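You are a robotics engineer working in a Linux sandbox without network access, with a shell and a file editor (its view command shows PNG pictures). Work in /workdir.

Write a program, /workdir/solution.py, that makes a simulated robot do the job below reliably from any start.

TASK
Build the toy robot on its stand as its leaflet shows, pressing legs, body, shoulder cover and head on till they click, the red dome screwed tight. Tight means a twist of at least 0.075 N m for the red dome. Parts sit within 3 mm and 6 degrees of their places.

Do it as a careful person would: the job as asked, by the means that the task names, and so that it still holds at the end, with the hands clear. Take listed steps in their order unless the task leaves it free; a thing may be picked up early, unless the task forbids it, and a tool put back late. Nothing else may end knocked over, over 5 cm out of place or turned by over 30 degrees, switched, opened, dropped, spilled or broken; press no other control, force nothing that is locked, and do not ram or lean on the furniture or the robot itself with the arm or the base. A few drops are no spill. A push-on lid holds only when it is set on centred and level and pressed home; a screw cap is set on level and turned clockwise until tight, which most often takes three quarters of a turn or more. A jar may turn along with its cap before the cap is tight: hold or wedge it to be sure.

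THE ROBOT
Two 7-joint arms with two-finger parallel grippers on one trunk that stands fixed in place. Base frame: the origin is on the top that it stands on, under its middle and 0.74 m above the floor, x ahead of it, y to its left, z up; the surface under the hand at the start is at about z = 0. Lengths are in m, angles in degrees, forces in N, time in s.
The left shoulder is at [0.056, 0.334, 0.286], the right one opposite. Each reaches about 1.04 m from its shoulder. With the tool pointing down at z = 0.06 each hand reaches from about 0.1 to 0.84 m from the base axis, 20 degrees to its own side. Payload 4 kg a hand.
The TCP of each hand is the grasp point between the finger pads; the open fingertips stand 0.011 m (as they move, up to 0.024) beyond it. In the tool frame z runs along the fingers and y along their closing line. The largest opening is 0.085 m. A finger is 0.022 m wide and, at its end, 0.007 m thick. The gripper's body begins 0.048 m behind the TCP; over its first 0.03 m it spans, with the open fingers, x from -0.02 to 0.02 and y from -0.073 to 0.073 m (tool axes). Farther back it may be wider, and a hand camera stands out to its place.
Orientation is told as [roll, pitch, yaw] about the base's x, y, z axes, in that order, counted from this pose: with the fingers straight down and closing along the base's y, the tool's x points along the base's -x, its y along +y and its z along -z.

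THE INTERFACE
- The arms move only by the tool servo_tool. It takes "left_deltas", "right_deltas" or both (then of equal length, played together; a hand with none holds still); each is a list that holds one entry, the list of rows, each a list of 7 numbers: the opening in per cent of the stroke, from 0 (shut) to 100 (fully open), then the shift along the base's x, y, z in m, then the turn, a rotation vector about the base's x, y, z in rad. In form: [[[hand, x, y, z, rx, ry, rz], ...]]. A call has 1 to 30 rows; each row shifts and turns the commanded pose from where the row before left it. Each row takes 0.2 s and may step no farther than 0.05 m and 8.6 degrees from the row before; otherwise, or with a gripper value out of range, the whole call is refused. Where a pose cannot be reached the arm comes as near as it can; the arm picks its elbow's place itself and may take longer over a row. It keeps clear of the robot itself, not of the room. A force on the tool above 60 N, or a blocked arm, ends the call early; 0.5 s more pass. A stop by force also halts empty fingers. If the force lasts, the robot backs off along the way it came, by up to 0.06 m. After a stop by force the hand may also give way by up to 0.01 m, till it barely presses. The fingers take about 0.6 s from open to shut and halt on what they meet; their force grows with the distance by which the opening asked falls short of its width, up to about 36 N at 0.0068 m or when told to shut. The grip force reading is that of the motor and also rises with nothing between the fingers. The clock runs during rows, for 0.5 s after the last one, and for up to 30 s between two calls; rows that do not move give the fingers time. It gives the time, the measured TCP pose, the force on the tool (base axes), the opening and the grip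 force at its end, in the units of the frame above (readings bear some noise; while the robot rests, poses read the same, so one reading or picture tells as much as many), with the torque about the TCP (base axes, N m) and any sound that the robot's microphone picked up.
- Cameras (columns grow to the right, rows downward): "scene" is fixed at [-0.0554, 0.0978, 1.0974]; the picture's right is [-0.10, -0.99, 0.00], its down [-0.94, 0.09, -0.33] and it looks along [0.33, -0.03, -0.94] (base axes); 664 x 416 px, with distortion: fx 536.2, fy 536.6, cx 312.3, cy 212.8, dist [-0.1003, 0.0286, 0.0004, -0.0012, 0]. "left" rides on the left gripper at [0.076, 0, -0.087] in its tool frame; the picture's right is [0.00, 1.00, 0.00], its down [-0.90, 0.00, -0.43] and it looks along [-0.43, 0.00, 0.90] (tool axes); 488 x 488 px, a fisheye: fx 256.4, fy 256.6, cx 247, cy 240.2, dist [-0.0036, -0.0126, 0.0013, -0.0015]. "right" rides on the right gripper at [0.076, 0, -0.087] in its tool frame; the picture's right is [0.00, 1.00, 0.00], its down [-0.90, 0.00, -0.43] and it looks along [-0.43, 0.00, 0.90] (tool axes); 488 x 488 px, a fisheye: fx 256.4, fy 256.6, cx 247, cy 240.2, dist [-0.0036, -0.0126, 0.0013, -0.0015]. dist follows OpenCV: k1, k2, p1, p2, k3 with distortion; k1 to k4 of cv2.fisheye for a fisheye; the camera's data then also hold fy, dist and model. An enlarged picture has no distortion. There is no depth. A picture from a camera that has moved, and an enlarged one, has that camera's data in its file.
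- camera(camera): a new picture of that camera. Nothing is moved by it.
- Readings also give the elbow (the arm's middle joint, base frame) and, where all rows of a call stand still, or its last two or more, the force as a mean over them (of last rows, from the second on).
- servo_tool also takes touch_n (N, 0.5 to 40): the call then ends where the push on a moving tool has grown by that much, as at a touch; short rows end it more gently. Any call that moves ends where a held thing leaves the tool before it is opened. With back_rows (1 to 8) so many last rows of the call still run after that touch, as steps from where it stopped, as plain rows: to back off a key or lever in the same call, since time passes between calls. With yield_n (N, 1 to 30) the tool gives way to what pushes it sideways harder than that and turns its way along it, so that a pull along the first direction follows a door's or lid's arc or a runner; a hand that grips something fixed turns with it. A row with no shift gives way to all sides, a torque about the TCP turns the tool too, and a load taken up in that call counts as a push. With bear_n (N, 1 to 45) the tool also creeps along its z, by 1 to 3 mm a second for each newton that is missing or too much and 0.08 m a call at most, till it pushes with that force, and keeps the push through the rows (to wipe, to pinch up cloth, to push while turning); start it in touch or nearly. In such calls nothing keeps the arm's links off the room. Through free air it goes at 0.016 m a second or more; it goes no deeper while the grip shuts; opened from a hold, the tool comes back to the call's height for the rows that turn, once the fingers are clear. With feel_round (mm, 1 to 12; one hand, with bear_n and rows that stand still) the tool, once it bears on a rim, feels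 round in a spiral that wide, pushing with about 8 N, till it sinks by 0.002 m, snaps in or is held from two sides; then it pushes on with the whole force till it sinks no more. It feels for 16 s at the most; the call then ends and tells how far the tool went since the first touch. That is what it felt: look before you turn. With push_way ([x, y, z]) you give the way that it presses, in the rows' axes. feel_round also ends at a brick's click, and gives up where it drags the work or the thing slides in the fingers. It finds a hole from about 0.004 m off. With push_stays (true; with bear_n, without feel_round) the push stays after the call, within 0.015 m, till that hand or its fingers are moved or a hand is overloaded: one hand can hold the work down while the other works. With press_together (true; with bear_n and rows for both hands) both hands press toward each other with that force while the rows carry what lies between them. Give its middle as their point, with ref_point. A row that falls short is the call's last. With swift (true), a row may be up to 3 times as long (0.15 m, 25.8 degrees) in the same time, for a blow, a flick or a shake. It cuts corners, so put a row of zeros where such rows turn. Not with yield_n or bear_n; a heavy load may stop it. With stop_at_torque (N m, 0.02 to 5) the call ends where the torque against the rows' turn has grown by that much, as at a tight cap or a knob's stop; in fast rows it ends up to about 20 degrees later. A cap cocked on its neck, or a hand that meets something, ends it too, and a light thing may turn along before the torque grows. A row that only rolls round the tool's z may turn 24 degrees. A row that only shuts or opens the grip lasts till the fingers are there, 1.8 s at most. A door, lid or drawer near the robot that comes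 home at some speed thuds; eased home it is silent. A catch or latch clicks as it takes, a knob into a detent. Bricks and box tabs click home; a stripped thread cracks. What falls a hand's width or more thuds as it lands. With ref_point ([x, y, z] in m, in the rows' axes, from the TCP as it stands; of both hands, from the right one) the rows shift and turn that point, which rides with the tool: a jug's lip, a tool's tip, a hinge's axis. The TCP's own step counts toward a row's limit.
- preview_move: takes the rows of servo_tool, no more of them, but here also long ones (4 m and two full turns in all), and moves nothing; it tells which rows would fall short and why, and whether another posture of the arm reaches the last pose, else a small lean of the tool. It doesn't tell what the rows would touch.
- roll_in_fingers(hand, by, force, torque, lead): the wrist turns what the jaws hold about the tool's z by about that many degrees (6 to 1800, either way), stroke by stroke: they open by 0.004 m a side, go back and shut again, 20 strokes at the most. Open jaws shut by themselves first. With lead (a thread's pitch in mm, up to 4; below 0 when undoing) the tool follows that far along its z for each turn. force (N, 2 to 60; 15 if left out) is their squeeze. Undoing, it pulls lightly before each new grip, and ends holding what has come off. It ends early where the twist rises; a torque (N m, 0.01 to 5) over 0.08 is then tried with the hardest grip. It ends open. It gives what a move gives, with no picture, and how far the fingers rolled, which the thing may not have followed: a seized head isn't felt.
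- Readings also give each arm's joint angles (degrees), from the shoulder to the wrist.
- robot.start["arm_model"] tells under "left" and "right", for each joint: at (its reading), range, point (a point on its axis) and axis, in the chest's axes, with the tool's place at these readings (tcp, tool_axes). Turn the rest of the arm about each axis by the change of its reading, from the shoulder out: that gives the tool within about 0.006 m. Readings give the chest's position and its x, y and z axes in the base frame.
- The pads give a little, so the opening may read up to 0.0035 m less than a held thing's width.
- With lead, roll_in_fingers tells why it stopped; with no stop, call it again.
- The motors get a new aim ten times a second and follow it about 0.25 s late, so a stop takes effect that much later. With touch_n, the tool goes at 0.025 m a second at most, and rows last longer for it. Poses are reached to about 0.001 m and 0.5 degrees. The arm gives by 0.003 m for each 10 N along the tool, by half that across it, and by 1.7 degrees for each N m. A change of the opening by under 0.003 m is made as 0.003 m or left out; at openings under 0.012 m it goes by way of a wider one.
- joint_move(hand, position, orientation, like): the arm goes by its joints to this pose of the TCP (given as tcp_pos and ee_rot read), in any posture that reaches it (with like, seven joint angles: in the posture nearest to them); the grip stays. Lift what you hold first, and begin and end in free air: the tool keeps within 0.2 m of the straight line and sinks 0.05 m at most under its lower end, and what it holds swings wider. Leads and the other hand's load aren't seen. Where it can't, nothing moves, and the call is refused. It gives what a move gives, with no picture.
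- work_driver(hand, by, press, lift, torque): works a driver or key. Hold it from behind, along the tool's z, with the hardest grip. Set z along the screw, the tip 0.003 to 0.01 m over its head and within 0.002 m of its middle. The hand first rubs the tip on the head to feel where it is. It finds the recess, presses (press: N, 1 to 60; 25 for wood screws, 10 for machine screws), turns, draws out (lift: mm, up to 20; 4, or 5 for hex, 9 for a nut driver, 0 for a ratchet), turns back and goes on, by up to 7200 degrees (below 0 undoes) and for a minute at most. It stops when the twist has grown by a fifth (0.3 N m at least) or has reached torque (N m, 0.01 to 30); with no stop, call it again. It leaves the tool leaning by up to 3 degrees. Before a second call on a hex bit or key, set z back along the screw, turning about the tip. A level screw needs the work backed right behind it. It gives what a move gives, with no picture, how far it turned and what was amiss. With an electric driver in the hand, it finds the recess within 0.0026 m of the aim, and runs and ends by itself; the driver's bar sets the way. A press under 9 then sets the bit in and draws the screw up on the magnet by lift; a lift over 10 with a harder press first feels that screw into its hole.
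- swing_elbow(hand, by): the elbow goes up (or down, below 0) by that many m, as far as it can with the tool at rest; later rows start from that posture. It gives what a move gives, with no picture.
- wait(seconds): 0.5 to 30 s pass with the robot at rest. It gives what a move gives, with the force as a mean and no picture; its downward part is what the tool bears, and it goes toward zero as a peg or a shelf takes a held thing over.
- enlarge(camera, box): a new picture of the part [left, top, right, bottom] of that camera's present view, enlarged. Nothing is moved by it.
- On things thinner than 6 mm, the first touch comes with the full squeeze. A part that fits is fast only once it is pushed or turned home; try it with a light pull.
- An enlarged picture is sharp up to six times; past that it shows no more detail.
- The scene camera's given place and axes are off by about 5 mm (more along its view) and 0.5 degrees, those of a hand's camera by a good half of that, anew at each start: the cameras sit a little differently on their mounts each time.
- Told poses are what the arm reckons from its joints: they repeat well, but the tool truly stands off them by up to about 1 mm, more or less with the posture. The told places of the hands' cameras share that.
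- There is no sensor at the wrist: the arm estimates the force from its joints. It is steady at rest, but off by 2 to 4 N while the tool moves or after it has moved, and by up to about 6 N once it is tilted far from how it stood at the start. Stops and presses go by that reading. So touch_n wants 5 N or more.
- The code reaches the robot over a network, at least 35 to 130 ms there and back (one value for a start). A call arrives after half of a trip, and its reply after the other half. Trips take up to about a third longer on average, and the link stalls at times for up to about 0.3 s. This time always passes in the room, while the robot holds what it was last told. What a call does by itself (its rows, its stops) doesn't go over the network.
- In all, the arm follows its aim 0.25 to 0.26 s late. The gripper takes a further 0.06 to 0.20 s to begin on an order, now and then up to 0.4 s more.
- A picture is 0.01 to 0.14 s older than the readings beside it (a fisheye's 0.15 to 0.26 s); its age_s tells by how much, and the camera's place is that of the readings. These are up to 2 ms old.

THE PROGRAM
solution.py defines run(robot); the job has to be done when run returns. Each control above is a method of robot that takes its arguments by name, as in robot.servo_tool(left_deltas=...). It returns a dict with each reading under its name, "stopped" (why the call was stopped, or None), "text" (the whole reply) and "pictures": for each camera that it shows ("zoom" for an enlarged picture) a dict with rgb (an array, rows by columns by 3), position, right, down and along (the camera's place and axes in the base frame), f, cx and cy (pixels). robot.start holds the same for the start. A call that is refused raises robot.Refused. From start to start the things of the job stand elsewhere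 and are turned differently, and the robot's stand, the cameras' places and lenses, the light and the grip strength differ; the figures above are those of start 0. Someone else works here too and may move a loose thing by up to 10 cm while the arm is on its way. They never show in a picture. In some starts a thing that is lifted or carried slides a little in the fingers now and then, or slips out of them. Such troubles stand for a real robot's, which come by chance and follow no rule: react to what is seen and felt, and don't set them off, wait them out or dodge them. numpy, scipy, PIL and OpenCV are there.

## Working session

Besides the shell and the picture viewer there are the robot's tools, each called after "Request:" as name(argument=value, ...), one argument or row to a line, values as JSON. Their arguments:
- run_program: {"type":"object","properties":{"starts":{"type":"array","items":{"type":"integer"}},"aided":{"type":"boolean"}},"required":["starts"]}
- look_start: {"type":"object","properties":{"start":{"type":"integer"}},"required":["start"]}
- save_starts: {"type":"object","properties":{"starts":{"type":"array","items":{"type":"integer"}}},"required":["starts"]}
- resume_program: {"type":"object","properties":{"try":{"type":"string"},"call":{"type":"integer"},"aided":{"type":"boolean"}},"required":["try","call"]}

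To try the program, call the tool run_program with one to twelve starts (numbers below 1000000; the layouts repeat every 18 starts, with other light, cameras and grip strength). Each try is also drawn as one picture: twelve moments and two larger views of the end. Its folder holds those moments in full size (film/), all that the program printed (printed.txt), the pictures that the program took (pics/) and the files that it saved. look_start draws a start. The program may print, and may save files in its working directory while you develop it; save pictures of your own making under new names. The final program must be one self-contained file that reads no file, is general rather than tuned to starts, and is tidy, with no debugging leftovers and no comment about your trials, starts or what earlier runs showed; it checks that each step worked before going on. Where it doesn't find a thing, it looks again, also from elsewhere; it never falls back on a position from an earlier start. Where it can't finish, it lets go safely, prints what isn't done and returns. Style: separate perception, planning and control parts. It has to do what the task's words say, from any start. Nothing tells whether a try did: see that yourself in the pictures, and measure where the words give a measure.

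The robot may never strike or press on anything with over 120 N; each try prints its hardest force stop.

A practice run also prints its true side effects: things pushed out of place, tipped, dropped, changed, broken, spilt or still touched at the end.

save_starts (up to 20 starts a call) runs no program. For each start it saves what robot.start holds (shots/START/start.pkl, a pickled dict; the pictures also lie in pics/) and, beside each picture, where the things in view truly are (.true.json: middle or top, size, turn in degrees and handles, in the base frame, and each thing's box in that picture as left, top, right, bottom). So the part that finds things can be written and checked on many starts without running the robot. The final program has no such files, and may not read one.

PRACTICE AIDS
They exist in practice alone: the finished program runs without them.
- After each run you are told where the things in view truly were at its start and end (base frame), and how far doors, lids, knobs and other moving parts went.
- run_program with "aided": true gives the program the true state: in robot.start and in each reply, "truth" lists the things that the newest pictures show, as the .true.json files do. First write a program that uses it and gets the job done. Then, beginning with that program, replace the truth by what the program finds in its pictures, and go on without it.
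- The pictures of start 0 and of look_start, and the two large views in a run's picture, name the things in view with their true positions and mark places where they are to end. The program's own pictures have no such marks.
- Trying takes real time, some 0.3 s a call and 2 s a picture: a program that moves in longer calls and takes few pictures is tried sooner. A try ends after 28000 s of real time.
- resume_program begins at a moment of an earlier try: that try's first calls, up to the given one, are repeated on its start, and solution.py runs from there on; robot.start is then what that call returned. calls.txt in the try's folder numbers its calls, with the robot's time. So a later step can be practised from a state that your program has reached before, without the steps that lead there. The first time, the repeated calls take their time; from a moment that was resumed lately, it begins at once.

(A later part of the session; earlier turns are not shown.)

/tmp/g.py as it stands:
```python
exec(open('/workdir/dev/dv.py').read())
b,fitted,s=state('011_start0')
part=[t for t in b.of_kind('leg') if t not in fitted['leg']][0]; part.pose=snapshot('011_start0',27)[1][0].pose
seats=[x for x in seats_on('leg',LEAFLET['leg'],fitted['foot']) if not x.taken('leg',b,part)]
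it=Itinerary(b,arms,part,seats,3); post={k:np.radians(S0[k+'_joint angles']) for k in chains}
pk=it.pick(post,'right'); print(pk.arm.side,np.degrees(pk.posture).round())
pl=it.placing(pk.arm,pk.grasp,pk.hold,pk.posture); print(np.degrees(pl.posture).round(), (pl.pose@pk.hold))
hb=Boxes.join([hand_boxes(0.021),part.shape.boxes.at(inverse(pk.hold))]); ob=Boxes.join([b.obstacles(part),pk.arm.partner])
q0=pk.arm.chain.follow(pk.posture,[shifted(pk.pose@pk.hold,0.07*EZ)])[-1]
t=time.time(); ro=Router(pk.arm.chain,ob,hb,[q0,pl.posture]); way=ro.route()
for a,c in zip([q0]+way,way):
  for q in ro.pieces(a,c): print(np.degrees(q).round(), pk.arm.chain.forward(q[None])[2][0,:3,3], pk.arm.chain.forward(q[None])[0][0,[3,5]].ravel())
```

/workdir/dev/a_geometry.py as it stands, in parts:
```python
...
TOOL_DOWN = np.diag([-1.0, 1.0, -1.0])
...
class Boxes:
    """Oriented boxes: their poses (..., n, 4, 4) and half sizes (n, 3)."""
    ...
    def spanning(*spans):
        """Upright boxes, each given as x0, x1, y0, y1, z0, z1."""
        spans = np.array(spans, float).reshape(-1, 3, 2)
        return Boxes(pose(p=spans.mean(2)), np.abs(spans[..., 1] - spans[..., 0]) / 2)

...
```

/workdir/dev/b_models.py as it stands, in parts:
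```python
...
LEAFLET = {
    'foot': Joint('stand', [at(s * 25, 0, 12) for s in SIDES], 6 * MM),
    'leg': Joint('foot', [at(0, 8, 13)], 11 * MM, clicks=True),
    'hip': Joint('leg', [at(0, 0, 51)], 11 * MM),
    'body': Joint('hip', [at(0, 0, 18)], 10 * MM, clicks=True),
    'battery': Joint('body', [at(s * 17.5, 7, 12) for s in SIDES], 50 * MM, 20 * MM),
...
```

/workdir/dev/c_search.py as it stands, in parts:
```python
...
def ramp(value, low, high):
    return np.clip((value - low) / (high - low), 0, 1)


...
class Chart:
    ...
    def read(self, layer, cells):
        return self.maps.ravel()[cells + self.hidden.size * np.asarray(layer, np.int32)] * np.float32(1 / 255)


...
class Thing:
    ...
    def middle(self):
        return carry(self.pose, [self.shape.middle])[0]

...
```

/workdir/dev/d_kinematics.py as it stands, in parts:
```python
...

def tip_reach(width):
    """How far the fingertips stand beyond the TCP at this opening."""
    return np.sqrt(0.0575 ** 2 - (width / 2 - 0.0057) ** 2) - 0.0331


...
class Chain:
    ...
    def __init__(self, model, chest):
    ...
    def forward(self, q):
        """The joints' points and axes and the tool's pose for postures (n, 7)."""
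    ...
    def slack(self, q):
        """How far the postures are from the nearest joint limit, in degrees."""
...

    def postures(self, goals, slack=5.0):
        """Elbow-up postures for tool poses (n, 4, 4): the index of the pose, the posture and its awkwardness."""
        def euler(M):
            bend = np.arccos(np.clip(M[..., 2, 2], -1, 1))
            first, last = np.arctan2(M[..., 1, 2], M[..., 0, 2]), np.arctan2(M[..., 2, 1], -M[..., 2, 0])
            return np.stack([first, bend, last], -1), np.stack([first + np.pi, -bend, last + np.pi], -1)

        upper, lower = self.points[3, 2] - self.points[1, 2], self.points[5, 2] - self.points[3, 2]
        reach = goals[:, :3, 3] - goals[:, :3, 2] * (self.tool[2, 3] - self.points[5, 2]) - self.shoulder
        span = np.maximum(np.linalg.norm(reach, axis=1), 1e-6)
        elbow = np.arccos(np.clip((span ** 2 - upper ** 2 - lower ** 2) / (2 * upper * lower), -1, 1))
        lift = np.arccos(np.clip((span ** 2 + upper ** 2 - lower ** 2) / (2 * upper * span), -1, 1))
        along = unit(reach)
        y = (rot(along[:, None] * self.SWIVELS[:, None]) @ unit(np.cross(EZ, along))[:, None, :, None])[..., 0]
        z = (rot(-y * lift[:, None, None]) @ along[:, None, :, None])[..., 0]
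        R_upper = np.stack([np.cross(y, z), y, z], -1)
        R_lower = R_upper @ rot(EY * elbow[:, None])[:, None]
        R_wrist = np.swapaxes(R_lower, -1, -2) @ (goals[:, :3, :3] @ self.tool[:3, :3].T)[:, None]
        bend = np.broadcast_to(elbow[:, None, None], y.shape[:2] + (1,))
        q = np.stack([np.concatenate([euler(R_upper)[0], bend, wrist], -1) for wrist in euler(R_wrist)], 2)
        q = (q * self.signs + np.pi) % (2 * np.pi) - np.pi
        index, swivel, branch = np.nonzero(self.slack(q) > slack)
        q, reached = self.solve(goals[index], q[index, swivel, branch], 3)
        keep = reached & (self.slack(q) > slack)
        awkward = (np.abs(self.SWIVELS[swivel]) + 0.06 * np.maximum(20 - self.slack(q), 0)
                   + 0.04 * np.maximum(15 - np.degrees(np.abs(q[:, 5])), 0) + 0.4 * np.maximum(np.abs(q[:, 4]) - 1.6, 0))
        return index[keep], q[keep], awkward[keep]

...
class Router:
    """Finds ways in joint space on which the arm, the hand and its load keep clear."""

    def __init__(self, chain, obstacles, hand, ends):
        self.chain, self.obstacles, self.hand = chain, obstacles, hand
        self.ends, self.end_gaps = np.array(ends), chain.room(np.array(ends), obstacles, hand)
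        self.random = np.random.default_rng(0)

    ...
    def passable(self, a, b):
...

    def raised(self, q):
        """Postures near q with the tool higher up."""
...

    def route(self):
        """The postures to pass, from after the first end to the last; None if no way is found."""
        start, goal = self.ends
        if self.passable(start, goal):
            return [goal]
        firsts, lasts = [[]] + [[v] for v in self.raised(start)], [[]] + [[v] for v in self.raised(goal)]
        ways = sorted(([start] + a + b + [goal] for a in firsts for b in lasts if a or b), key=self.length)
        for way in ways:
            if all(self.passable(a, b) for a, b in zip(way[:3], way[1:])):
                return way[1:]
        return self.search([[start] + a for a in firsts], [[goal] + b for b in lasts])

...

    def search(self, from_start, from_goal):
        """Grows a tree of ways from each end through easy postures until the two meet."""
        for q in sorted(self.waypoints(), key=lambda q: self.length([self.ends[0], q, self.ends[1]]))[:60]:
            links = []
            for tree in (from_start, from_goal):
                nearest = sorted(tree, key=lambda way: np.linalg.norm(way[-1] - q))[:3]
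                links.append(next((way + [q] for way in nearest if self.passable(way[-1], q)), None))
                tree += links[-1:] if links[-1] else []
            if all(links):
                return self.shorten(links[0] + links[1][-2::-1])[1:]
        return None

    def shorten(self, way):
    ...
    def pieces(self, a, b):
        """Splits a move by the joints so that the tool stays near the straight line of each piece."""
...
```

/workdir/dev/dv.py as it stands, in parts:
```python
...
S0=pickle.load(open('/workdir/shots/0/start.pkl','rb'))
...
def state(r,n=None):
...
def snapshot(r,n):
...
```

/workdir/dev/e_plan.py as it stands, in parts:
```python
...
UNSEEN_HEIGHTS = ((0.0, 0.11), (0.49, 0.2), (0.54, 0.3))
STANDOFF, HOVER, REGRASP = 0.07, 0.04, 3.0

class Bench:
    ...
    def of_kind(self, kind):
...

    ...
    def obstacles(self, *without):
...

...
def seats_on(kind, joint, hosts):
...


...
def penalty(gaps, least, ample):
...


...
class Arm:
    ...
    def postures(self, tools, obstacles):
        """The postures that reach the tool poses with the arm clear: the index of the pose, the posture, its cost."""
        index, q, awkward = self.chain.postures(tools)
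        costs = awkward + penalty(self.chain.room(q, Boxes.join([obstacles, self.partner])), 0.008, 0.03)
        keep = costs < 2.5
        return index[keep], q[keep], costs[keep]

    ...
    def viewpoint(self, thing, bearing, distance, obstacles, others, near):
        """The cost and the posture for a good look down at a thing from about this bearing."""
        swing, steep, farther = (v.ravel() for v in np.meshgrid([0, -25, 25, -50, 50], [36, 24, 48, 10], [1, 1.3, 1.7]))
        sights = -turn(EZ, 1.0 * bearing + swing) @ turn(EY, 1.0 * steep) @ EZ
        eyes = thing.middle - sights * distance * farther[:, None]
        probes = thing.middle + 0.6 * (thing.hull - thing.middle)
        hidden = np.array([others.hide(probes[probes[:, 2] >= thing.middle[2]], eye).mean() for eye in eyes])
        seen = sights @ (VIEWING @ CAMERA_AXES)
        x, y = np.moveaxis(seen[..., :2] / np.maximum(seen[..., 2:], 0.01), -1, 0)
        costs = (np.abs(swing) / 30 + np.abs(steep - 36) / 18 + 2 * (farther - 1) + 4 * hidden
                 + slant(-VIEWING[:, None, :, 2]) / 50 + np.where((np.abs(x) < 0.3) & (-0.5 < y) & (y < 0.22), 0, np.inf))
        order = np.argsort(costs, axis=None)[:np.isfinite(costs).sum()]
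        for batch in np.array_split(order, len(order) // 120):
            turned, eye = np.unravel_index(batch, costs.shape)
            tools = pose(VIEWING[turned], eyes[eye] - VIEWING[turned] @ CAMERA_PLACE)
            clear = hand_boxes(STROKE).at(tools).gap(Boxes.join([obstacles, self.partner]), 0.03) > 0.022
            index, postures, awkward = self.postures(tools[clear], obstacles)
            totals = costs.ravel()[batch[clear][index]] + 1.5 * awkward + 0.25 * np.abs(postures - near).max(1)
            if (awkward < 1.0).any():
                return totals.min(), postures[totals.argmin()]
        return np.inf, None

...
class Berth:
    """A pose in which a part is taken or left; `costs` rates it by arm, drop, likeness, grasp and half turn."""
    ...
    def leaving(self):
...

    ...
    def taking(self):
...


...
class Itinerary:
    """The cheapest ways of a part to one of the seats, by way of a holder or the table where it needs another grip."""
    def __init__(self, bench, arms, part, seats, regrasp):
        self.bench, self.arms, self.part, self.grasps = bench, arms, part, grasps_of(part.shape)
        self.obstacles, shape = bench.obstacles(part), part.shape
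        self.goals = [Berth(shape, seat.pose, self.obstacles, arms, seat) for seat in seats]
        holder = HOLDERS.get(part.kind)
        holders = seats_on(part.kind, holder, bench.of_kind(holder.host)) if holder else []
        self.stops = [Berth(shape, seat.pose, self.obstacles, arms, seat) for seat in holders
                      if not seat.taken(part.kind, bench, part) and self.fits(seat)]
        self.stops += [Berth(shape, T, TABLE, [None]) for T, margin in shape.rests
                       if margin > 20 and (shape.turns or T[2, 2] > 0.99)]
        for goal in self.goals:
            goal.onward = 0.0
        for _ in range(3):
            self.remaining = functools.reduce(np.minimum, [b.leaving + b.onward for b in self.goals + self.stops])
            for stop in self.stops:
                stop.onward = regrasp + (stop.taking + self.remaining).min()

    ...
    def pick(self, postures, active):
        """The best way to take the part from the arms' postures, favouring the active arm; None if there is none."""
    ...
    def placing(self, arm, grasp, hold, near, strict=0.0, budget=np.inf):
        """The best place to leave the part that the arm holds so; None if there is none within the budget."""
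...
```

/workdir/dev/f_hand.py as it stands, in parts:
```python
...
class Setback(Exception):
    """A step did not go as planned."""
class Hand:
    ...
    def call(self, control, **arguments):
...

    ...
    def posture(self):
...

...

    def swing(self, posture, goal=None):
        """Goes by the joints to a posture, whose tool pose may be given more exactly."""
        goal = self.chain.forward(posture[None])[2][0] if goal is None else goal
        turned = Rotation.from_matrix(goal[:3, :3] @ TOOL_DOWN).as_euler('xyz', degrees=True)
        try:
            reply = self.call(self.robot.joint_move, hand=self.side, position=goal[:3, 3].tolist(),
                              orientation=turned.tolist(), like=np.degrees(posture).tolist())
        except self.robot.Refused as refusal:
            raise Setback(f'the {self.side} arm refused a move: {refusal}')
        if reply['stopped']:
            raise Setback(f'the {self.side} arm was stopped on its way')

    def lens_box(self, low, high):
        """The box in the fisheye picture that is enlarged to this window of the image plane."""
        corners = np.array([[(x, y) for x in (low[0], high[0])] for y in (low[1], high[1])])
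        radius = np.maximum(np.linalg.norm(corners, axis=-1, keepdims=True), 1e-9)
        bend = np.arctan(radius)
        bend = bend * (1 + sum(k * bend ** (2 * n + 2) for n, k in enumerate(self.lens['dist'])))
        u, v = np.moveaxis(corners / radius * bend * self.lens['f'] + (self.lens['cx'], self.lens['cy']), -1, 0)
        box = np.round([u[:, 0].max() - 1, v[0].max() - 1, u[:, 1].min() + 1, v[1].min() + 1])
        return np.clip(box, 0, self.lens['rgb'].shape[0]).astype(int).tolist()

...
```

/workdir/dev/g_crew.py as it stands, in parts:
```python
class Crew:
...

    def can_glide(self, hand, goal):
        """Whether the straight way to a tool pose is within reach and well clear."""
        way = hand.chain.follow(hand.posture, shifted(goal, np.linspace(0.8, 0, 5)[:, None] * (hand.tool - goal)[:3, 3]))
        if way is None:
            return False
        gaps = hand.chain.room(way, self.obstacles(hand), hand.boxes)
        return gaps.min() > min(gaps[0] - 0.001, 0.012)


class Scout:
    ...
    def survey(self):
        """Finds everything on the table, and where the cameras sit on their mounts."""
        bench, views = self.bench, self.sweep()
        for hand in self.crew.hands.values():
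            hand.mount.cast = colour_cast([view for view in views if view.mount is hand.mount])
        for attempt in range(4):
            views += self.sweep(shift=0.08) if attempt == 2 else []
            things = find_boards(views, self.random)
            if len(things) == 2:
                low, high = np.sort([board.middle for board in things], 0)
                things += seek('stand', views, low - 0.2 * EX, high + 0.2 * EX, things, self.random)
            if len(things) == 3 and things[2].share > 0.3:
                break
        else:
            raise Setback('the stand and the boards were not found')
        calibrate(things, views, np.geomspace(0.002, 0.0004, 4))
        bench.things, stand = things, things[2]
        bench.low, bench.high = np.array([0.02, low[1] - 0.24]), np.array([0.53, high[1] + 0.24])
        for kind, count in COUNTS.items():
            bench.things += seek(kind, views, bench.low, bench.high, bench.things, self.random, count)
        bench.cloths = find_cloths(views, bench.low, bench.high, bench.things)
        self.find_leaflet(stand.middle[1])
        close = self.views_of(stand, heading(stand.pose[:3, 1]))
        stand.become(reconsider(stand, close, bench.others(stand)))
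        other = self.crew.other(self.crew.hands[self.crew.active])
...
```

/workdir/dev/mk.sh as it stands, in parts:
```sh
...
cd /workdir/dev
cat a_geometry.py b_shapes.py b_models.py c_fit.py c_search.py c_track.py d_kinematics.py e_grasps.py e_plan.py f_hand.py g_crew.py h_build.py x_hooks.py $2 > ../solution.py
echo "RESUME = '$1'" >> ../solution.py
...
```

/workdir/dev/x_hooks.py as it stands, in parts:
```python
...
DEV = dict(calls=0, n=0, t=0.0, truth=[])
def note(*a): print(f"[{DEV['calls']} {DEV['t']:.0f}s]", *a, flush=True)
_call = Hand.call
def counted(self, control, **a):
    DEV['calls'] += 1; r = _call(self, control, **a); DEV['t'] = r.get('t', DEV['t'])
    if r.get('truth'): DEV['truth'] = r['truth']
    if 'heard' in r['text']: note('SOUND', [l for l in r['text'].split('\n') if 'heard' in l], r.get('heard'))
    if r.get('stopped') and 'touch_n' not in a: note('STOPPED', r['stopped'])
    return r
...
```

View /workdir/runs/011_start0/film.png

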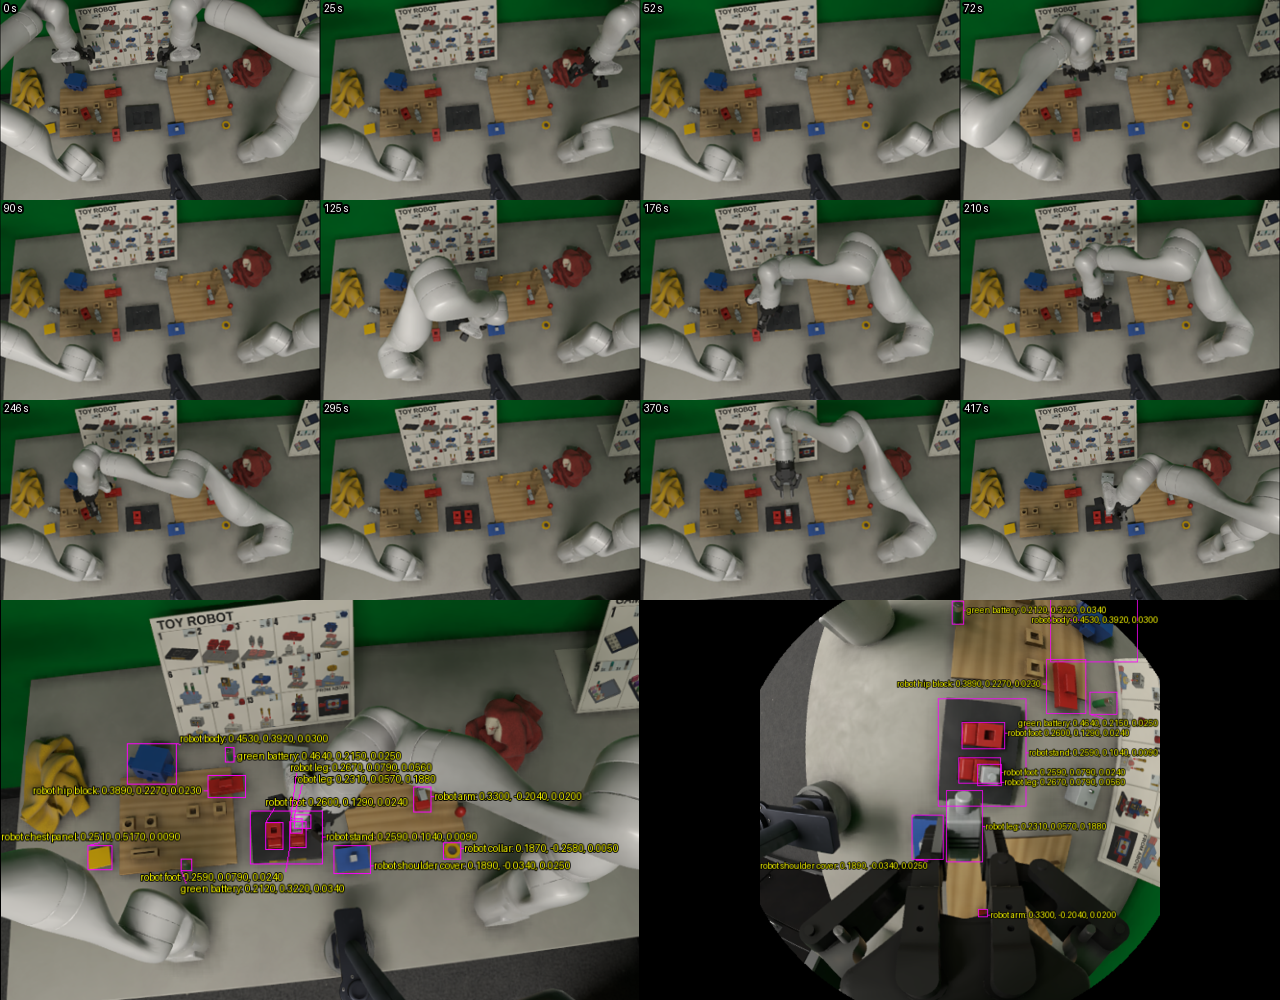

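```bash
cd /workdir/dev; python3 - <<'E'
s=open('d_kinematics.py').read()
a=s.index("MAST = "); b=s.index("def tip_reach")
s=s[:a]+'''MAST = Boxes.spanning((-0.08, 0.09, -0.065, 0.065, 0.0, 0.14), (-0.5, 0.03, -0.09, 0.09, 0.0, 0.3),
                      (-0.5, -0.03, -0.14, 0.14, 0.0, 1.0))


'''+s[b:]
s=s.replace('''        awkward = (np.abs(self.SWIVELS[swivel]) + 0.06 * np.maximum(20 - self.slack(q), 0)
                   + 0.04 * np.maximum(15 - np.degrees(np.abs(q[:, 5])), 0) + 0.4 * np.maximum(np.abs(q[:, 4]) - 1.6, 0))
''','''        awkward = (np.abs(self.SWIVELS[swivel]) + 0.06 * np.maximum(20 - self.slack(q), 0)
                   + ramp(np.degrees(q[:, 5]), 20, 0) + 0.5 * np.maximum(np.abs(q[:, 4]) - 1.5, 0))
''')
s=s.replace('''    def __init__(self, chain, obstacles, hand, ends):''','''    def __init__(self, chain, obstacles, hand, ends, seed=0):''').replace("np.random.default_rng(0)","np.random.default_rng(seed)")
s=s.replace('''    def route(self):
        """The postures to pass, from after the first end to the last; None if no way is found."""
        start, goal = self.ends
        if self.passable(start, goal):
            return [goal]
        firsts, lasts = [[]] + [[v] for v in self.raised(start)], [[]] + [[v] for v in self.raised(goal)]
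        ways = sorted(([start] + a + b + [goal] for a in firsts for b in lasts if a or b), key=self.length)
        for way in ways:
''','''    def route(self, roundabout=False):
        """The postures to pass, from after the first end to the last; None if no way is found."""
        start, goal = self.ends
        if not roundabout and self.passable(start, goal):
            return [goal]
        firsts, lasts = [[]] + [[v] for v in self.raised(start)], [[]] + [[v] for v in self.raised(goal)]
        ways = sorted(([start] + a + b + [goal] for a in firsts for b in lasts if a or b), key=self.length)
        for way in [] if roundabout else ways:
''')
s=s.replace("return self.search([[start] + a for a in firsts], [[goal] + b for b in lasts])","return self.search([[start] + a for a in firsts], [[goal] + b for b in lasts], roundabout)")
s=s.replace("def search(self, from_start, from_goal):","def search(self, from_start, from_goal, roundabout):")
s=s.replace("                return self.shorten(links[0] + links[1][-2::-1])[1:]","                way = links[0] + links[1][-2::-1]\n                return (way if roundabout else self.shorten(way))[1:]")
open('d_kinematics.py','w').write(s)
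s=open('e_plan.py').read()
s=s.replace("0.07, 0.04, 3.0","0.07, 0.04, 2.2").replace("costs = awkward + penalty(self.chain.room","costs = 1.5 * awkward + penalty(self.chain.room").replace("keep = costs < 2.5","keep = costs < 3.0").replace("+ 1.5 * awkward + 0.25 *","+ awkward + 0.25 *").replace("if (awkward < 1.0).any():","if (awkward < 1.2).any():")
open('e_plan.py','w').write(s)
s=open('f_hand.py').read()
a=s.index("    def swing(self"); b=s.index("    def lens_box")
s=s[:a]+'''    def swing(self, posture):
        """Goes by the joints to a posture; tells whether the arm took about that one."""
        goal = self.chain.forward(posture[None])[2][0]
        turned = Rotation.from_matrix(goal[:3, :3] @ TOOL_DOWN).as_euler('xyz', degrees=True)
        try:
            reply = self.call(self.robot.joint_move, hand=self.side, position=goal[:3, 3].tolist(),
                              orientation=turned.tolist(), like=np.degrees(posture).tolist())
        except self.robot.Refused:
            note('REFUSED', np.degrees(self.posture).round(), np.degrees(posture).round())
            return False
        if reply['stopped']:
            raise Setback(f'the {self.side} arm was stopped on its way')
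        if np.abs(self.posture - posture).max() > np.radians(20):
            note('POSTURE OFF', np.degrees(self.posture).round(), np.degrees(posture).round())
        return np.abs(self.posture - posture).max() < np.radians(20)

'''+s[b:]
open('f_hand.py','w').write(s)
s=open('g_crew.py').read()
a=s.index("        for _ in range(3):\n            if np.abs(hand.posture"); b=s.index("    def can_glide")
s=s[:a]+'''        for attempt in range(4):
            if np.abs(hand.posture - posture).max() < 0.005:
                return True
            router = Router(hand.chain, self.obstacles(hand), hand.boxes, [hand.posture, posture], attempt)
            way = router.route(roundabout=attempt > 1)
            if way is None:
                return False
            if all(map(hand.swing, [q for a, b in zip([hand.posture] + way, way) for q in router.pieces(a, b)])):
                return True
        return False

'''+s[b:]
open('g_crew.py','w').write(s)
s=open('x_hooks.py').read()
s=s.replace("DEV['calls'] += 1; r = _call(self, control, **a);","r = _call(self, control, **a); DEV['calls'] += 1;")
open('x_hooks.py','w').write(s)
E
./mk.sh /workdir/runs/010_start0/state_274.pkl; python3 /tmp/g.py
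```

```text
right [ 79.  52.  -1.  65.  16.  58. 108.]
[ 42.  30.   0. 118.  -4.  46.  -8.] [[ 0.84  0.5  -0.22  0.27]
 [ 0.48 -0.87 -0.13 -0.12]
 [-0.26  0.   -0.97  0.04]
 [ 0.    0.    0.    1.  ]]
[ 42.  23.   1. 115.  -4.  57.  -9.] [ 0.27 -0.12  0.14] [ 0.19 -0.22  0.67  0.34 -0.08  0.44]
[ 42.  30.   0. 118.  -4.  46.  -8.] [ 0.27 -0.12  0.08] [ 0.22 -0.19  0.65  0.34 -0.08  0.38]
```

Request:
resume_program(
  try="010_start0",
  call=274,
  aided=true,
)

```text
start 0: the program ran to its end; ended at 1513 s after 777 calls; force stops 0; side effects: none; picture: runs/012_start0/film.png
truly, at the start (base frame, m): robot stand middle [0.259, 0.104, 0.009], turned -91.0 degrees; robot foot middle [0.194, 0.225, 0.018], turned -91.0 degrees; robot foot middle [0.305, 0.355, 0.021], turned 111.0 degrees; robot hip block middle [0.389, 0.227, 0.023], turned -87.0 degrees; green battery middle [0.464, 0.215, 0.025], turned -154.0 degrees; green battery middle [0.212, 0.322, 0.034], turned 119.0 degrees; robot chest panel middle [0.251, 0.517, 0.009], turned -172.0 degrees; robot arm middle [0.33, -0.204, 0.02], turned -85.0 degrees; robot arm middle [0.433, -0.328, 0.013], turned 111.0 degrees; robot collar middle [0.187, -0.258, 0.005], turned -131.0 degrees; robot antenna middle [0.418, -0.087, 0.037], turned -87.0 degrees; robot antenna middle [0.387, -0.159, 0.037], turned -87.0 degrees; robot leg middle [0.287, 0.299, 0.02], turned 11.0 degrees; robot leg middle [0.335, 0.5, 0.012], turned 62.0 degrees; robot body middle [0.453, 0.392, 0.03], turned -108.0 degrees; robot shoulder cover middle [0.189, -0.034, 0.025], turned -88.0 degrees
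truly, at the end (base frame, m): robot stand middle [0.259, 0.104, 0.009], turned -91.0 degrees; robot foot middle [0.26, 0.129, 0.024], turned -91.0 degrees; robot foot middle [0.259, 0.078, 0.024], turned -91.0 degrees; robot hip block middle [0.268, 0.103, 0.09], turned -91.0 degrees; green battery middle [0.275, 0.086, 0.145], turned -141.0 degrees; green battery middle [0.275, 0.12, 0.145], turned -134.0 degrees; robot chest panel middle [0.233, 0.104, 0.129], turned -92.0 degrees; robot arm middle [0.33, -0.204, 0.02], turned -85.0 degrees; robot arm middle [0.162, -0.124, 0.011], turned 120.0 degrees; robot collar middle [0.187, -0.258, 0.005], turned -131.0 degrees; robot antenna middle [0.418, -0.087, 0.037], turned -87.0 degrees; robot antenna middle [0.387, -0.159, 0.037], turned -87.0 degrees; robot leg middle [0.268, 0.129, 0.056], turned -1.0 degrees; robot leg middle [0.267, 0.078, 0.056], turned -2.0 degrees; robot body middle [0.265, 0.103, 0.129], turned -92.0 degrees; robot shoulder cover middle [0.268, 0.103, 0.177], turned -91.0 degrees
0.57 truth-est [-0.48  0.33 -0.75] tilt 90 yaw 0.0
[945 1318s] put down None [-0.36 -0.52  1.19] [ 0.3 -0.6  4. ]
[954 1337s] examine arm 109 2 [-0.3  -0.36  0.07] [-1.25  0.99 -0.45] share 0.65 truth-est [-0.06 -0.19 -0.5 ] tilt 92 yaw 0.0
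[964 1355s] take arm 110 3 [-0.06  0.09  0.45] [ 0.04 -0.5   0.08] share 0.67 truth-est [-0.   -0.28 -0.95] tilt 92 yaw 0.0 left tilt 3 w 17
[969 1362s] gripped 0.016 0.017 36.0
[972 1365s] hold arm 111 [-0.9  -0.09 -0.68] [ 0.   -1.06 -0.05] share 0.60 truth-est [ 0.2  -0.95 -0.15] tilt 92 yaw 0.0
[973 1375s] placing table [190.75 -45.79  12.37] drop 0 tilt 2
[975 1376s] hold arm 112 [0.88 0.35 0.67] [0.06 0.94 0.08] share 0.58 truth-est [-0.13  0.88  0.01] tilt 91 yaw 150.0
[979 1381s] put down None [ 0.2  -0.5  -0.31] [0.1 0.5 4.2]
[989 1402s] examine arm 113 2 [0.73 0.29 0.51] [ 0.5  -1.65  0.23] share 0.66 truth-est [-1.04 -0.04 -0.95] tilt 92 yaw 150.0
[997 1421s] take arm 114 2 [0.25 0.45 0.59] [ 0.89  0.82 -0.08] share 0.70 truth-est [-1.29 -0.49 -1.54] tilt 92 yaw 150.0 left tilt 3 w 17
[1002 1428s] gripped 0.016 0.017 35.7
[1005 1431s] hold arm 115 [-0.88  0.41 -0.68] [ 0.12 -0.36 -0.14] share 0.60 truth-est [-1.57 -0.67 -1.44] tilt 92 yaw 150.0
[1007 1446s] placing table [ 107.68 -130.48   12.37] drop 0 tilt 2
[1009 1446s] hold arm 116 [-0.65  0.89 -0.51] [ 0.03  0.46 -0.02] share 0.66 truth-est [ 0.72 -1.06 -1.54] tilt 90 yaw -90.0
[1013 1451s] put down stopped in row 8 (left hand): the force on the tool changed by as much as was asked; the commanded pose now lies on the row's line, as far along as the tool got [ 0.47 -0.58  2.17] [1.9 0.6 1.4]
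[1023 1467s] examine arm 117 2 [ 1.33 -0.76  0.23] [ 0.46  1.2  -0.16] share 0.64 truth-est [ 0.01 -0.76 -0.66] tilt 92 yaw -90.0
[1034 1483s] take arm 118 3 [-0.16  0.12 -0.11] [-0.48  0.09  0.01] share 0.70 truth-est [ 0.16 -0.87 -0.55] tilt 92 yaw -90.0 left tilt 2 w 17
[1039 1489s] gripped 0.0163 0.017 35.8
[1042 1492s] hold arm 119 [0.17 0.83 0.11] [-0.06  0.04 -0.43] share 0.69 truth-est [-1.02 -1.29 -0.16] tilt 92 yaw -90.0
[1043 1504s] placing table [197.96 -95.54  12.37] drop 0 tilt 1
[1045 1505s] hold arm 120 [ 0.61 -0.49  0.48] [-0.07 -0.35  0.26] share 0.60 truth-est [-0.07  0.7   0.66] tilt 90 yaw 120.0
[1049 1510s] put down stopped in row 8 (left hand): the force on the tool changed by as much as was asked; the commanded pose now lies on the row's line, as far along as the tool got [0.09 0.01 0.29] [1.7 1.3 1.8]
Not finished: the arm could not be fitted
```

```bash
cd /workdir/runs/012_start0; grep -v "examine\|^\[.* host\|^\[.* hold" printed.txt | sed 's/stopped in row[^[]*/STOP /' | cut -c1-200 | head -120
```

```text
[274 0s] ===== leg cpu 0
[292 403s] take leg 28 3 [-0.45  0.11 -0.04] [ 0.35 -0.03  0.08] share 0.74 truth-est [0.36 0.15 0.25] tilt 90 yaw 13.0 right tilt 15 w 22
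[297 409s] gripped 0.0208 0.022 35.1
[302 422s] placing table [ 228.61 -142.35   20.  ] drop 0 tilt 16
[308 428s] put down None [-0.52  0.25  0.26] [0.2 1.5 4.5]
[329 464s] take leg 32 3 [0.93 0.17 0.37] [ 0.45 -0.34  0.69] share 0.68 truth-est [-0.7   0.21  0.32] tilt 90 yaw -149.0 right tilt 46 w 22
[334 471s] gripped 0.0211 0.022 36.2
[339 485s] placing foot [268.23 128.15  23.66] drop 0 tilt 45
[357 501s] probe 0 0 True [ 0.25 -0.05  2.44] entry 11.0 sight [-0.14  0.01 -0.99] [-1.   0.2  4.3]
[358 504s] SOUND ['heard: snap'] snap
[358 504s] press None [0.55 1.15 0.14] [-1.9 -5.1 30.9]
[369 514s] seated leg 38 3 [0.56 0.64 0.75] [0.1  0.19 0.61] share 0.74 truth-est [-0.4   0.29 -0.68] tilt 0 yaw 0.0
[369 514s] ===== hip cpu 7
[387 544s] take hip 40 3 [0.39 0.37 0.29] [-0.14 -0.98 -0.11] share 0.75 truth-est [-0.57 -0.02 -0.63] tilt 0 yaw -87.0 right tilt 1 w 34
[392 552s] gripped 0.0339 0.034 35.5
[396 558s] placing leg [267.64 103.25  75.93] drop 0 tilt 1
[414 575s] probe 0 0 True [0.51 0.44 1.46] entry 11.0 sight [-0.01 -0.54 -0.84] [0.7 1.5 2.2]
[415 577s] press None [0.51 1.14 1.06] [-0.4 -0.1 12.8]
[426 587s] seated hip 48 3 [0.59 0.3  0.29] [-0.18  0.17  0.08] share 0.77 truth-est [-0.32 -0.13 -0.77] tilt 0 yaw -91.0
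[426 587s] ===== body cpu 12
[449 632s] take body 50 3 [-0.22  1.3   0.73] [0.08 0.07 0.03] share 0.76 truth-est [ 0.1  -0.52 -1.27] tilt 86 yaw -108.0 left tilt 26 w 70
[454 639s] gripped 0.0701 0.07 35.8
[462 651s] placing hip [267.73 103.84  94.47] drop 0 tilt 57
[492 670s] probe 0 0 True [-0.2   0.03  1.25] entry 10.0 sight [-1.    0.05 -0.04] [0.1 1.3 2.3]
[493 672s] SOUND ['heard: snap'] snap
[493 672s] press None [ 0.6  -0.67 -0.75] [ 1.6  3.3 28.9]
[504 683s] seated body 56 3 [ 0.36 -0.61 -0.37] [-0.08 -0.14 -0.15] share 0.78 truth-est [-1.71 -0.46 -0.12] tilt 0 yaw -91.0
[504 683s] ===== battery cpu 19
[523 714s] take battery 58 3 [-0.14 -0.15  0.87] [0.11 0.17 0.04] share 0.62 truth-est [-0.43 -0.11 -1.29] tilt 0 yaw -154.0 left tilt 0 w 14
[528 720s] gripped 0.0141 0.014 35.6
[533 728s] placing body [275.99  86.37 106.49] drop 20 tilt 0
[552 748s] probe 0 0 False [ 0.15  0.42 19.17] entry 50.0 sight [-0.38  0.26 -0.89] [1.6 0.3 1. ]
[563 758s] seated battery 64 3 [ 0.21  0.06 -0.3 ] [-0.1  -0.02 -0.  ] share 0.23 truth-est [-1.01  0.06 13.61] tilt 0 yaw -141.0
[563 758s] ===== battery cpu 25
[584 814s] take battery 66 3 [-0.14 -0.49  0.89] [-0.16  0.14  0.02] share 0.62 truth-est [-0.49 -0.16 -1.23] tilt 0 yaw 119.0 right tilt 0 w 14
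[589 820s] gripped 0.0141 0.014 36.1
[594 832s] placing body [275.7  120.87 106.67] drop 20 tilt 0
[613 852s] probe 0 0 False [-0.1   0.22 19.36] entry 50.0 sight [ 0.4   0.22 -0.89] [-0.3  1.5  0.8]
[624 862s] seated battery 72 3 [-0.07 -0.13  0.99] [ 0.33 -0.73  0.  ] share 0.29 truth-est [ 0.46  0.78 12.32] tilt 0 yaw -134.0
[624 862s] ===== panel cpu 30
[646 911s] take panel 74 3 [-0.7   0.53  0.06] [ 0.74 -0.5   0.26] share 0.81 truth-est [-0.17 -0.96  0.01] tilt 90 yaw -172.0 left tilt 30 w 44
[651 918s] gripped 0.044 0.044 35.6
[656 932s] placing slot board [251.82 415.75  10.  ] drop 8 tilt 60
[683 948s] probe 0 0 True [ 0.06  0.32 16.88] entry 16.5 sight [-0.99  0.03 -0.13] [-0.5  0.9  1. ]
[687 952s] probe 0.8 0 True [-0.74  0.32 16.68] entry 16.5 sight [-0.99  0.03 -0.13] [0.2 1.3 1. ]
[691 956s] probe -0.8 0 True [ 1.06  0.02 16.68] entry 16.5 sight [-0.99  0.03 -0.13] [-0.1 -0.3  1.3]
[695 960s] probe 0.4 0.7 True [-0.94 -0.98 15.18] entry 16.5 sight [-0.99  0.03 -0.13] [-1.3  0.5 -0.2]
[699 964s] probe -0.4 -0.7 True [ 1.06  0.72 16.88] entry 16.5 sight [-0.99  0.03 -0.13] [-0.9  0.7  1. ]
[703 968s] probe -0.4 0.7 True [ 0.66 -0.08 16.78] entry 16.5 sight [-0.99  0.03 -0.13] [-1.5  0.2  0.9]
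[707 973s] probe 0.4 -0.7 False [ 0.06 -0.08  7.08] entry 16.5 sight [-0.99  0.03 -0.13] [-1.3  0.7  1.3]
[718 982s] seated panel 80 3 [0.31 0.81 0.39] [-0.08  1.17 -1.32] share 0.81 truth-est [-0.65  0.01 -0.29] tilt 4 yaw -90.0
[735 1012s] take panel 82 3 [-1.49 -0.22 -0.02] [-0.16  2.98  0.36] share 0.79 truth-est [-0.56 -0.04  0.59] tilt 4 yaw -90.0 left tilt 21 w 44
[740 1018s] gripped 0.044 0.044 35.6
[745 1026s] placing body [241.71 103.61 104.8 ] drop 20 tilt 28
[763 1042s] probe 0 0 False [ 0.09  0.24 19.98] entry 28.0 sight [-0.75  0.03 -0.67] [1.5 0.1 1. ]
[774 1051s] seated panel 88 3 [-1.04  0.37 -0.37] [ 0.65  2.41 -0.63] share 0.41 truth-est [-0.79 -0.58 -0.49] tilt 2 yaw -91.0
[774 1051s] ===== cover cpu 39
[794 1092s] take cover 90 3 [ 0.16 -0.22  0.39] [-0.09 -0.12  0.11] share 0.73 truth-est [-0.19 -0.13 -1.33] tilt 11 yaw -88.0 left tilt 11 w 70
[799 1099s] gripped 0.0701 0.07 35.5
[804 1108s] placing body [269.34 103.32 156.86] drop 0 tilt 1
[822 1124s] probe 0 0 True [-0.28 -0.15  0.52] entry 8.0 sight [-0.57  0.04 -0.82] [ 1.6 -0.1  0.5]
[823 1127s] SOUND ['heard: snap'] snap
[823 1127s] press None [ 1.02 -0.85 -1.38] [-1.8  5.2 31.3]
[834 1137s] seated cover 96 3 [ 0.11 -0.43  0.08] [0.08 0.13 0.34] share 0.63 truth-est [-0.54 -0.13 -1.06] tilt 0 yaw -91.0
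[834 1137s] ===== arm cpu 44
[856 1184s] take arm 98 3 [ 0.42 -1.16  0.17] [0.32 0.01 0.18] share 0.68 truth-est [-0.94  0.28 -0.26] tilt 91 yaw 111.0 right tilt 16 w 12
[861 1190s] gripped 0.012 0.012 35.6
[866 1199s] placing table [238.42 -64.15  21.37] drop 0 tilt 14
[872 1205s] put down None [0.07 0.68 1.06] [0.4 1.6 5.1]
[895 1245s] take arm 102 3 [-0.08  0.19  1.61] [-0.33 -0.69  0.02] share 0.71 truth-est [-0.52  0.25 -1.45] tilt 92 yaw -151.0 left tilt 3 w 17
[900 1251s] gripped 0.016 0.017 36.1
[904 1262s] placing table [327.32 -93.75  21.37] drop 0 tilt 0
[910 1268s] put down STOP [ 0.49 -0.41  1.29] [ 1.7 -0.2  2.2]
[930 1296s] take arm 106 3 [ 0.15 -0.24  0.39] [ 0.35  0.16 -0.01] share 0.66 truth-est [-0.88  0.03 -1.17] tilt 92 yaw 90.0 left tilt 2 w 17
[935 1303s] gripped 0.016 0.017 35.3
[939 1312s] placing table [ 333.37 -139.44   21.37] drop 0 tilt 0
[945 1318s] put down None [-0.36 -0.52  1.19] [ 0.3 -0.6  4. ]
[964 1355s] take arm 110 3 [-0.06  0.09  0.45] [ 0.04 -0.5   0.08] share 0.67 truth-est [-0.   -0.28 -0.95] tilt 92 yaw 0.0 left tilt 3 w 17
[969 1362s] gripped 0.016 0.017 36.0
[973 1375s] placing table [190.75 -45.79  12.37] drop 0 tilt 2
[979 1381s] put down None [ 0.2  -0.5  -0.31] [0.1 0.5 4.2]
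[997 1421s] take arm 114 2 [0.25 0.45 0.59] [ 0.89  0.82 -0.08] share 0.70 truth-est [-1.29 -0.49 -1.54] tilt 92 yaw 150.0 left tilt 3 w 17
[1002 1428s] gripped 0.016 0.017 35.7
[1007 1446s] placing table [ 107.68 -130.48   12.37] drop 0 tilt 2
[1013 1451s] put down STOP [ 0.47 -0.58  2.17] [1.9 0.6 1.4]
[1034 1483s] take arm 118 3 [-0.16  0.12 -0.11] [-0.48  0.09  0.01] share 0.70 truth-est [ 0.16 -0.87 -0.55] tilt 92 yaw -90.0 left tilt 2 w 17
[1039 1489s] gripped 0.0163 0.017 35.8
[1043 1504s] placing table [197.96 -95.54  12.37] drop 0 tilt 1
[1049 1510s] put down STOP [0.09 0.01 0.29] [1.7 1.3 1.8]
Not finished: the arm could not be fitted
```

View /workdir/runs/012_start0/film.png

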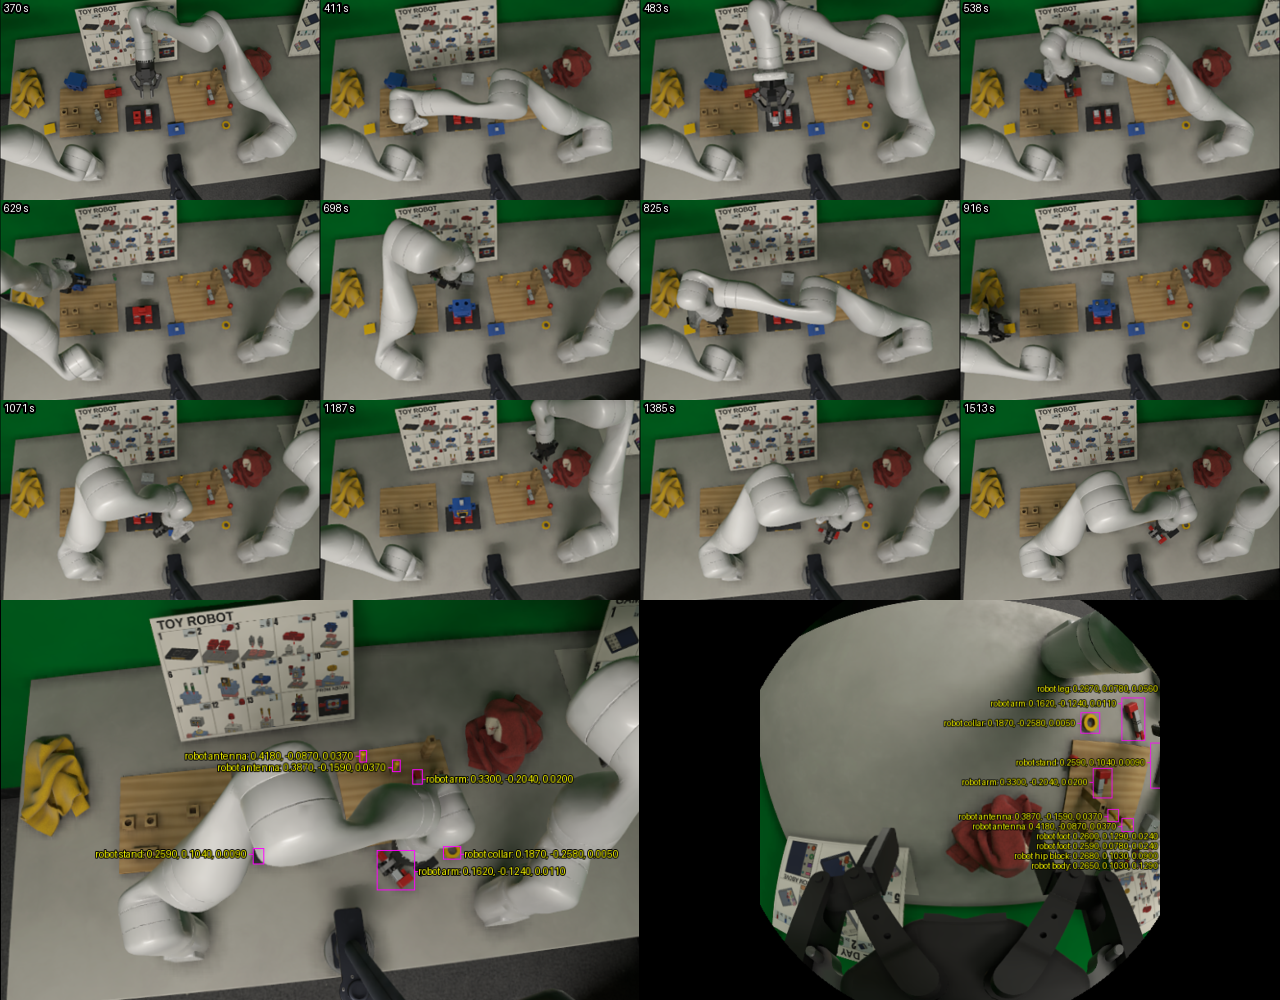

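```bash
cd /workdir/dev; cat > /tmp/g.py <<'E'
exec(open('/workdir/dev/dv.py').read())
b,fitted,s=state('012_start0')
part=min(b.of_kind('arm'),key=lambda t:t.middle[1]); part.pose=snapshot('012_start0',109)[1][0].pose
seats=seats_on('arm',LEAFLET['arm'],fitted['body'])
it=Itinerary(b,arms,part,seats,5); post={k:np.radians(S0[k+'_joint angles']) for k in chains}
for x in it.goals+it.stops: print(x.seat and x.seat.joint.host, x.poses[0,0,:3,3],x.poses[0,0,2,:3], x.leaving.min((1,2)), x.taking.min((1,2)), x.onward)
start = Berth(part.shape, part.pose, it.obstacles, arms)
for x in it.goals+it.stops: print((start.taking+x.leaving+x.onward).min((1,2)))
pk=it.pick(post,'left'); print(pk.arm.side,np.degrees(pk.posture).round())
pl=it.placing(pk.arm,pk.grasp,pk.hold,pk.posture); print(np.degrees(pl.posture).round(), pl.seat)
E
python3 /tmp/g.py;  python3 dv.py 012_start0 64,80,88,96,76
```

```text
body [0.27 0.17 0.07] [0. 0. 1.] [0.65 0.48] [2.81 2.61] 0.0
body [0.27 0.04 0.07] [0. 0. 1.] [0.48 0.48] [2.61 2.61] 0.0
post board [ 0.34 -0.23  0.01] [0. 0. 1.] [0.  0.2] [2.08 2.4 ] 8.090614683060082
post board [ 0.34 -0.26  0.01] [0. 0. 1.] [0.   0.17] [2.08 2.4 ] 8.208776574985318
post board [ 0.42 -0.22  0.01] [0. 0. 1.] [0. 0.] [2.08 2.08] 8.090614683060082
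post board [ 0.42 -0.26  0.01] [0. 0. 1.] [0.04 0.  ] [2.3  2.08] 8.090614683060082
None [0.06 0.   0.01] [1.   0.   0.04] [0.3] [1.78] 17.874932095496998
None [-0.    0.06  0.01] [ 0.    1.   -0.02] [0.3] [2.06] 12.021705590589221
None [-0.   -0.06  0.01] [ 0.   -1.   -0.02] [0.3] [1.98] 12.36322609447938
[6.74  inf]
[inf inf]
[inf inf]
[inf inf]
[inf inf]
[inf inf]
[inf inf]
[14.09 14.09]
[inf inf]
left [56. 37.  0. 92. -3. 49. 37.]
[  75.   35.   -0.  108.    1.   38. -137.] None
```

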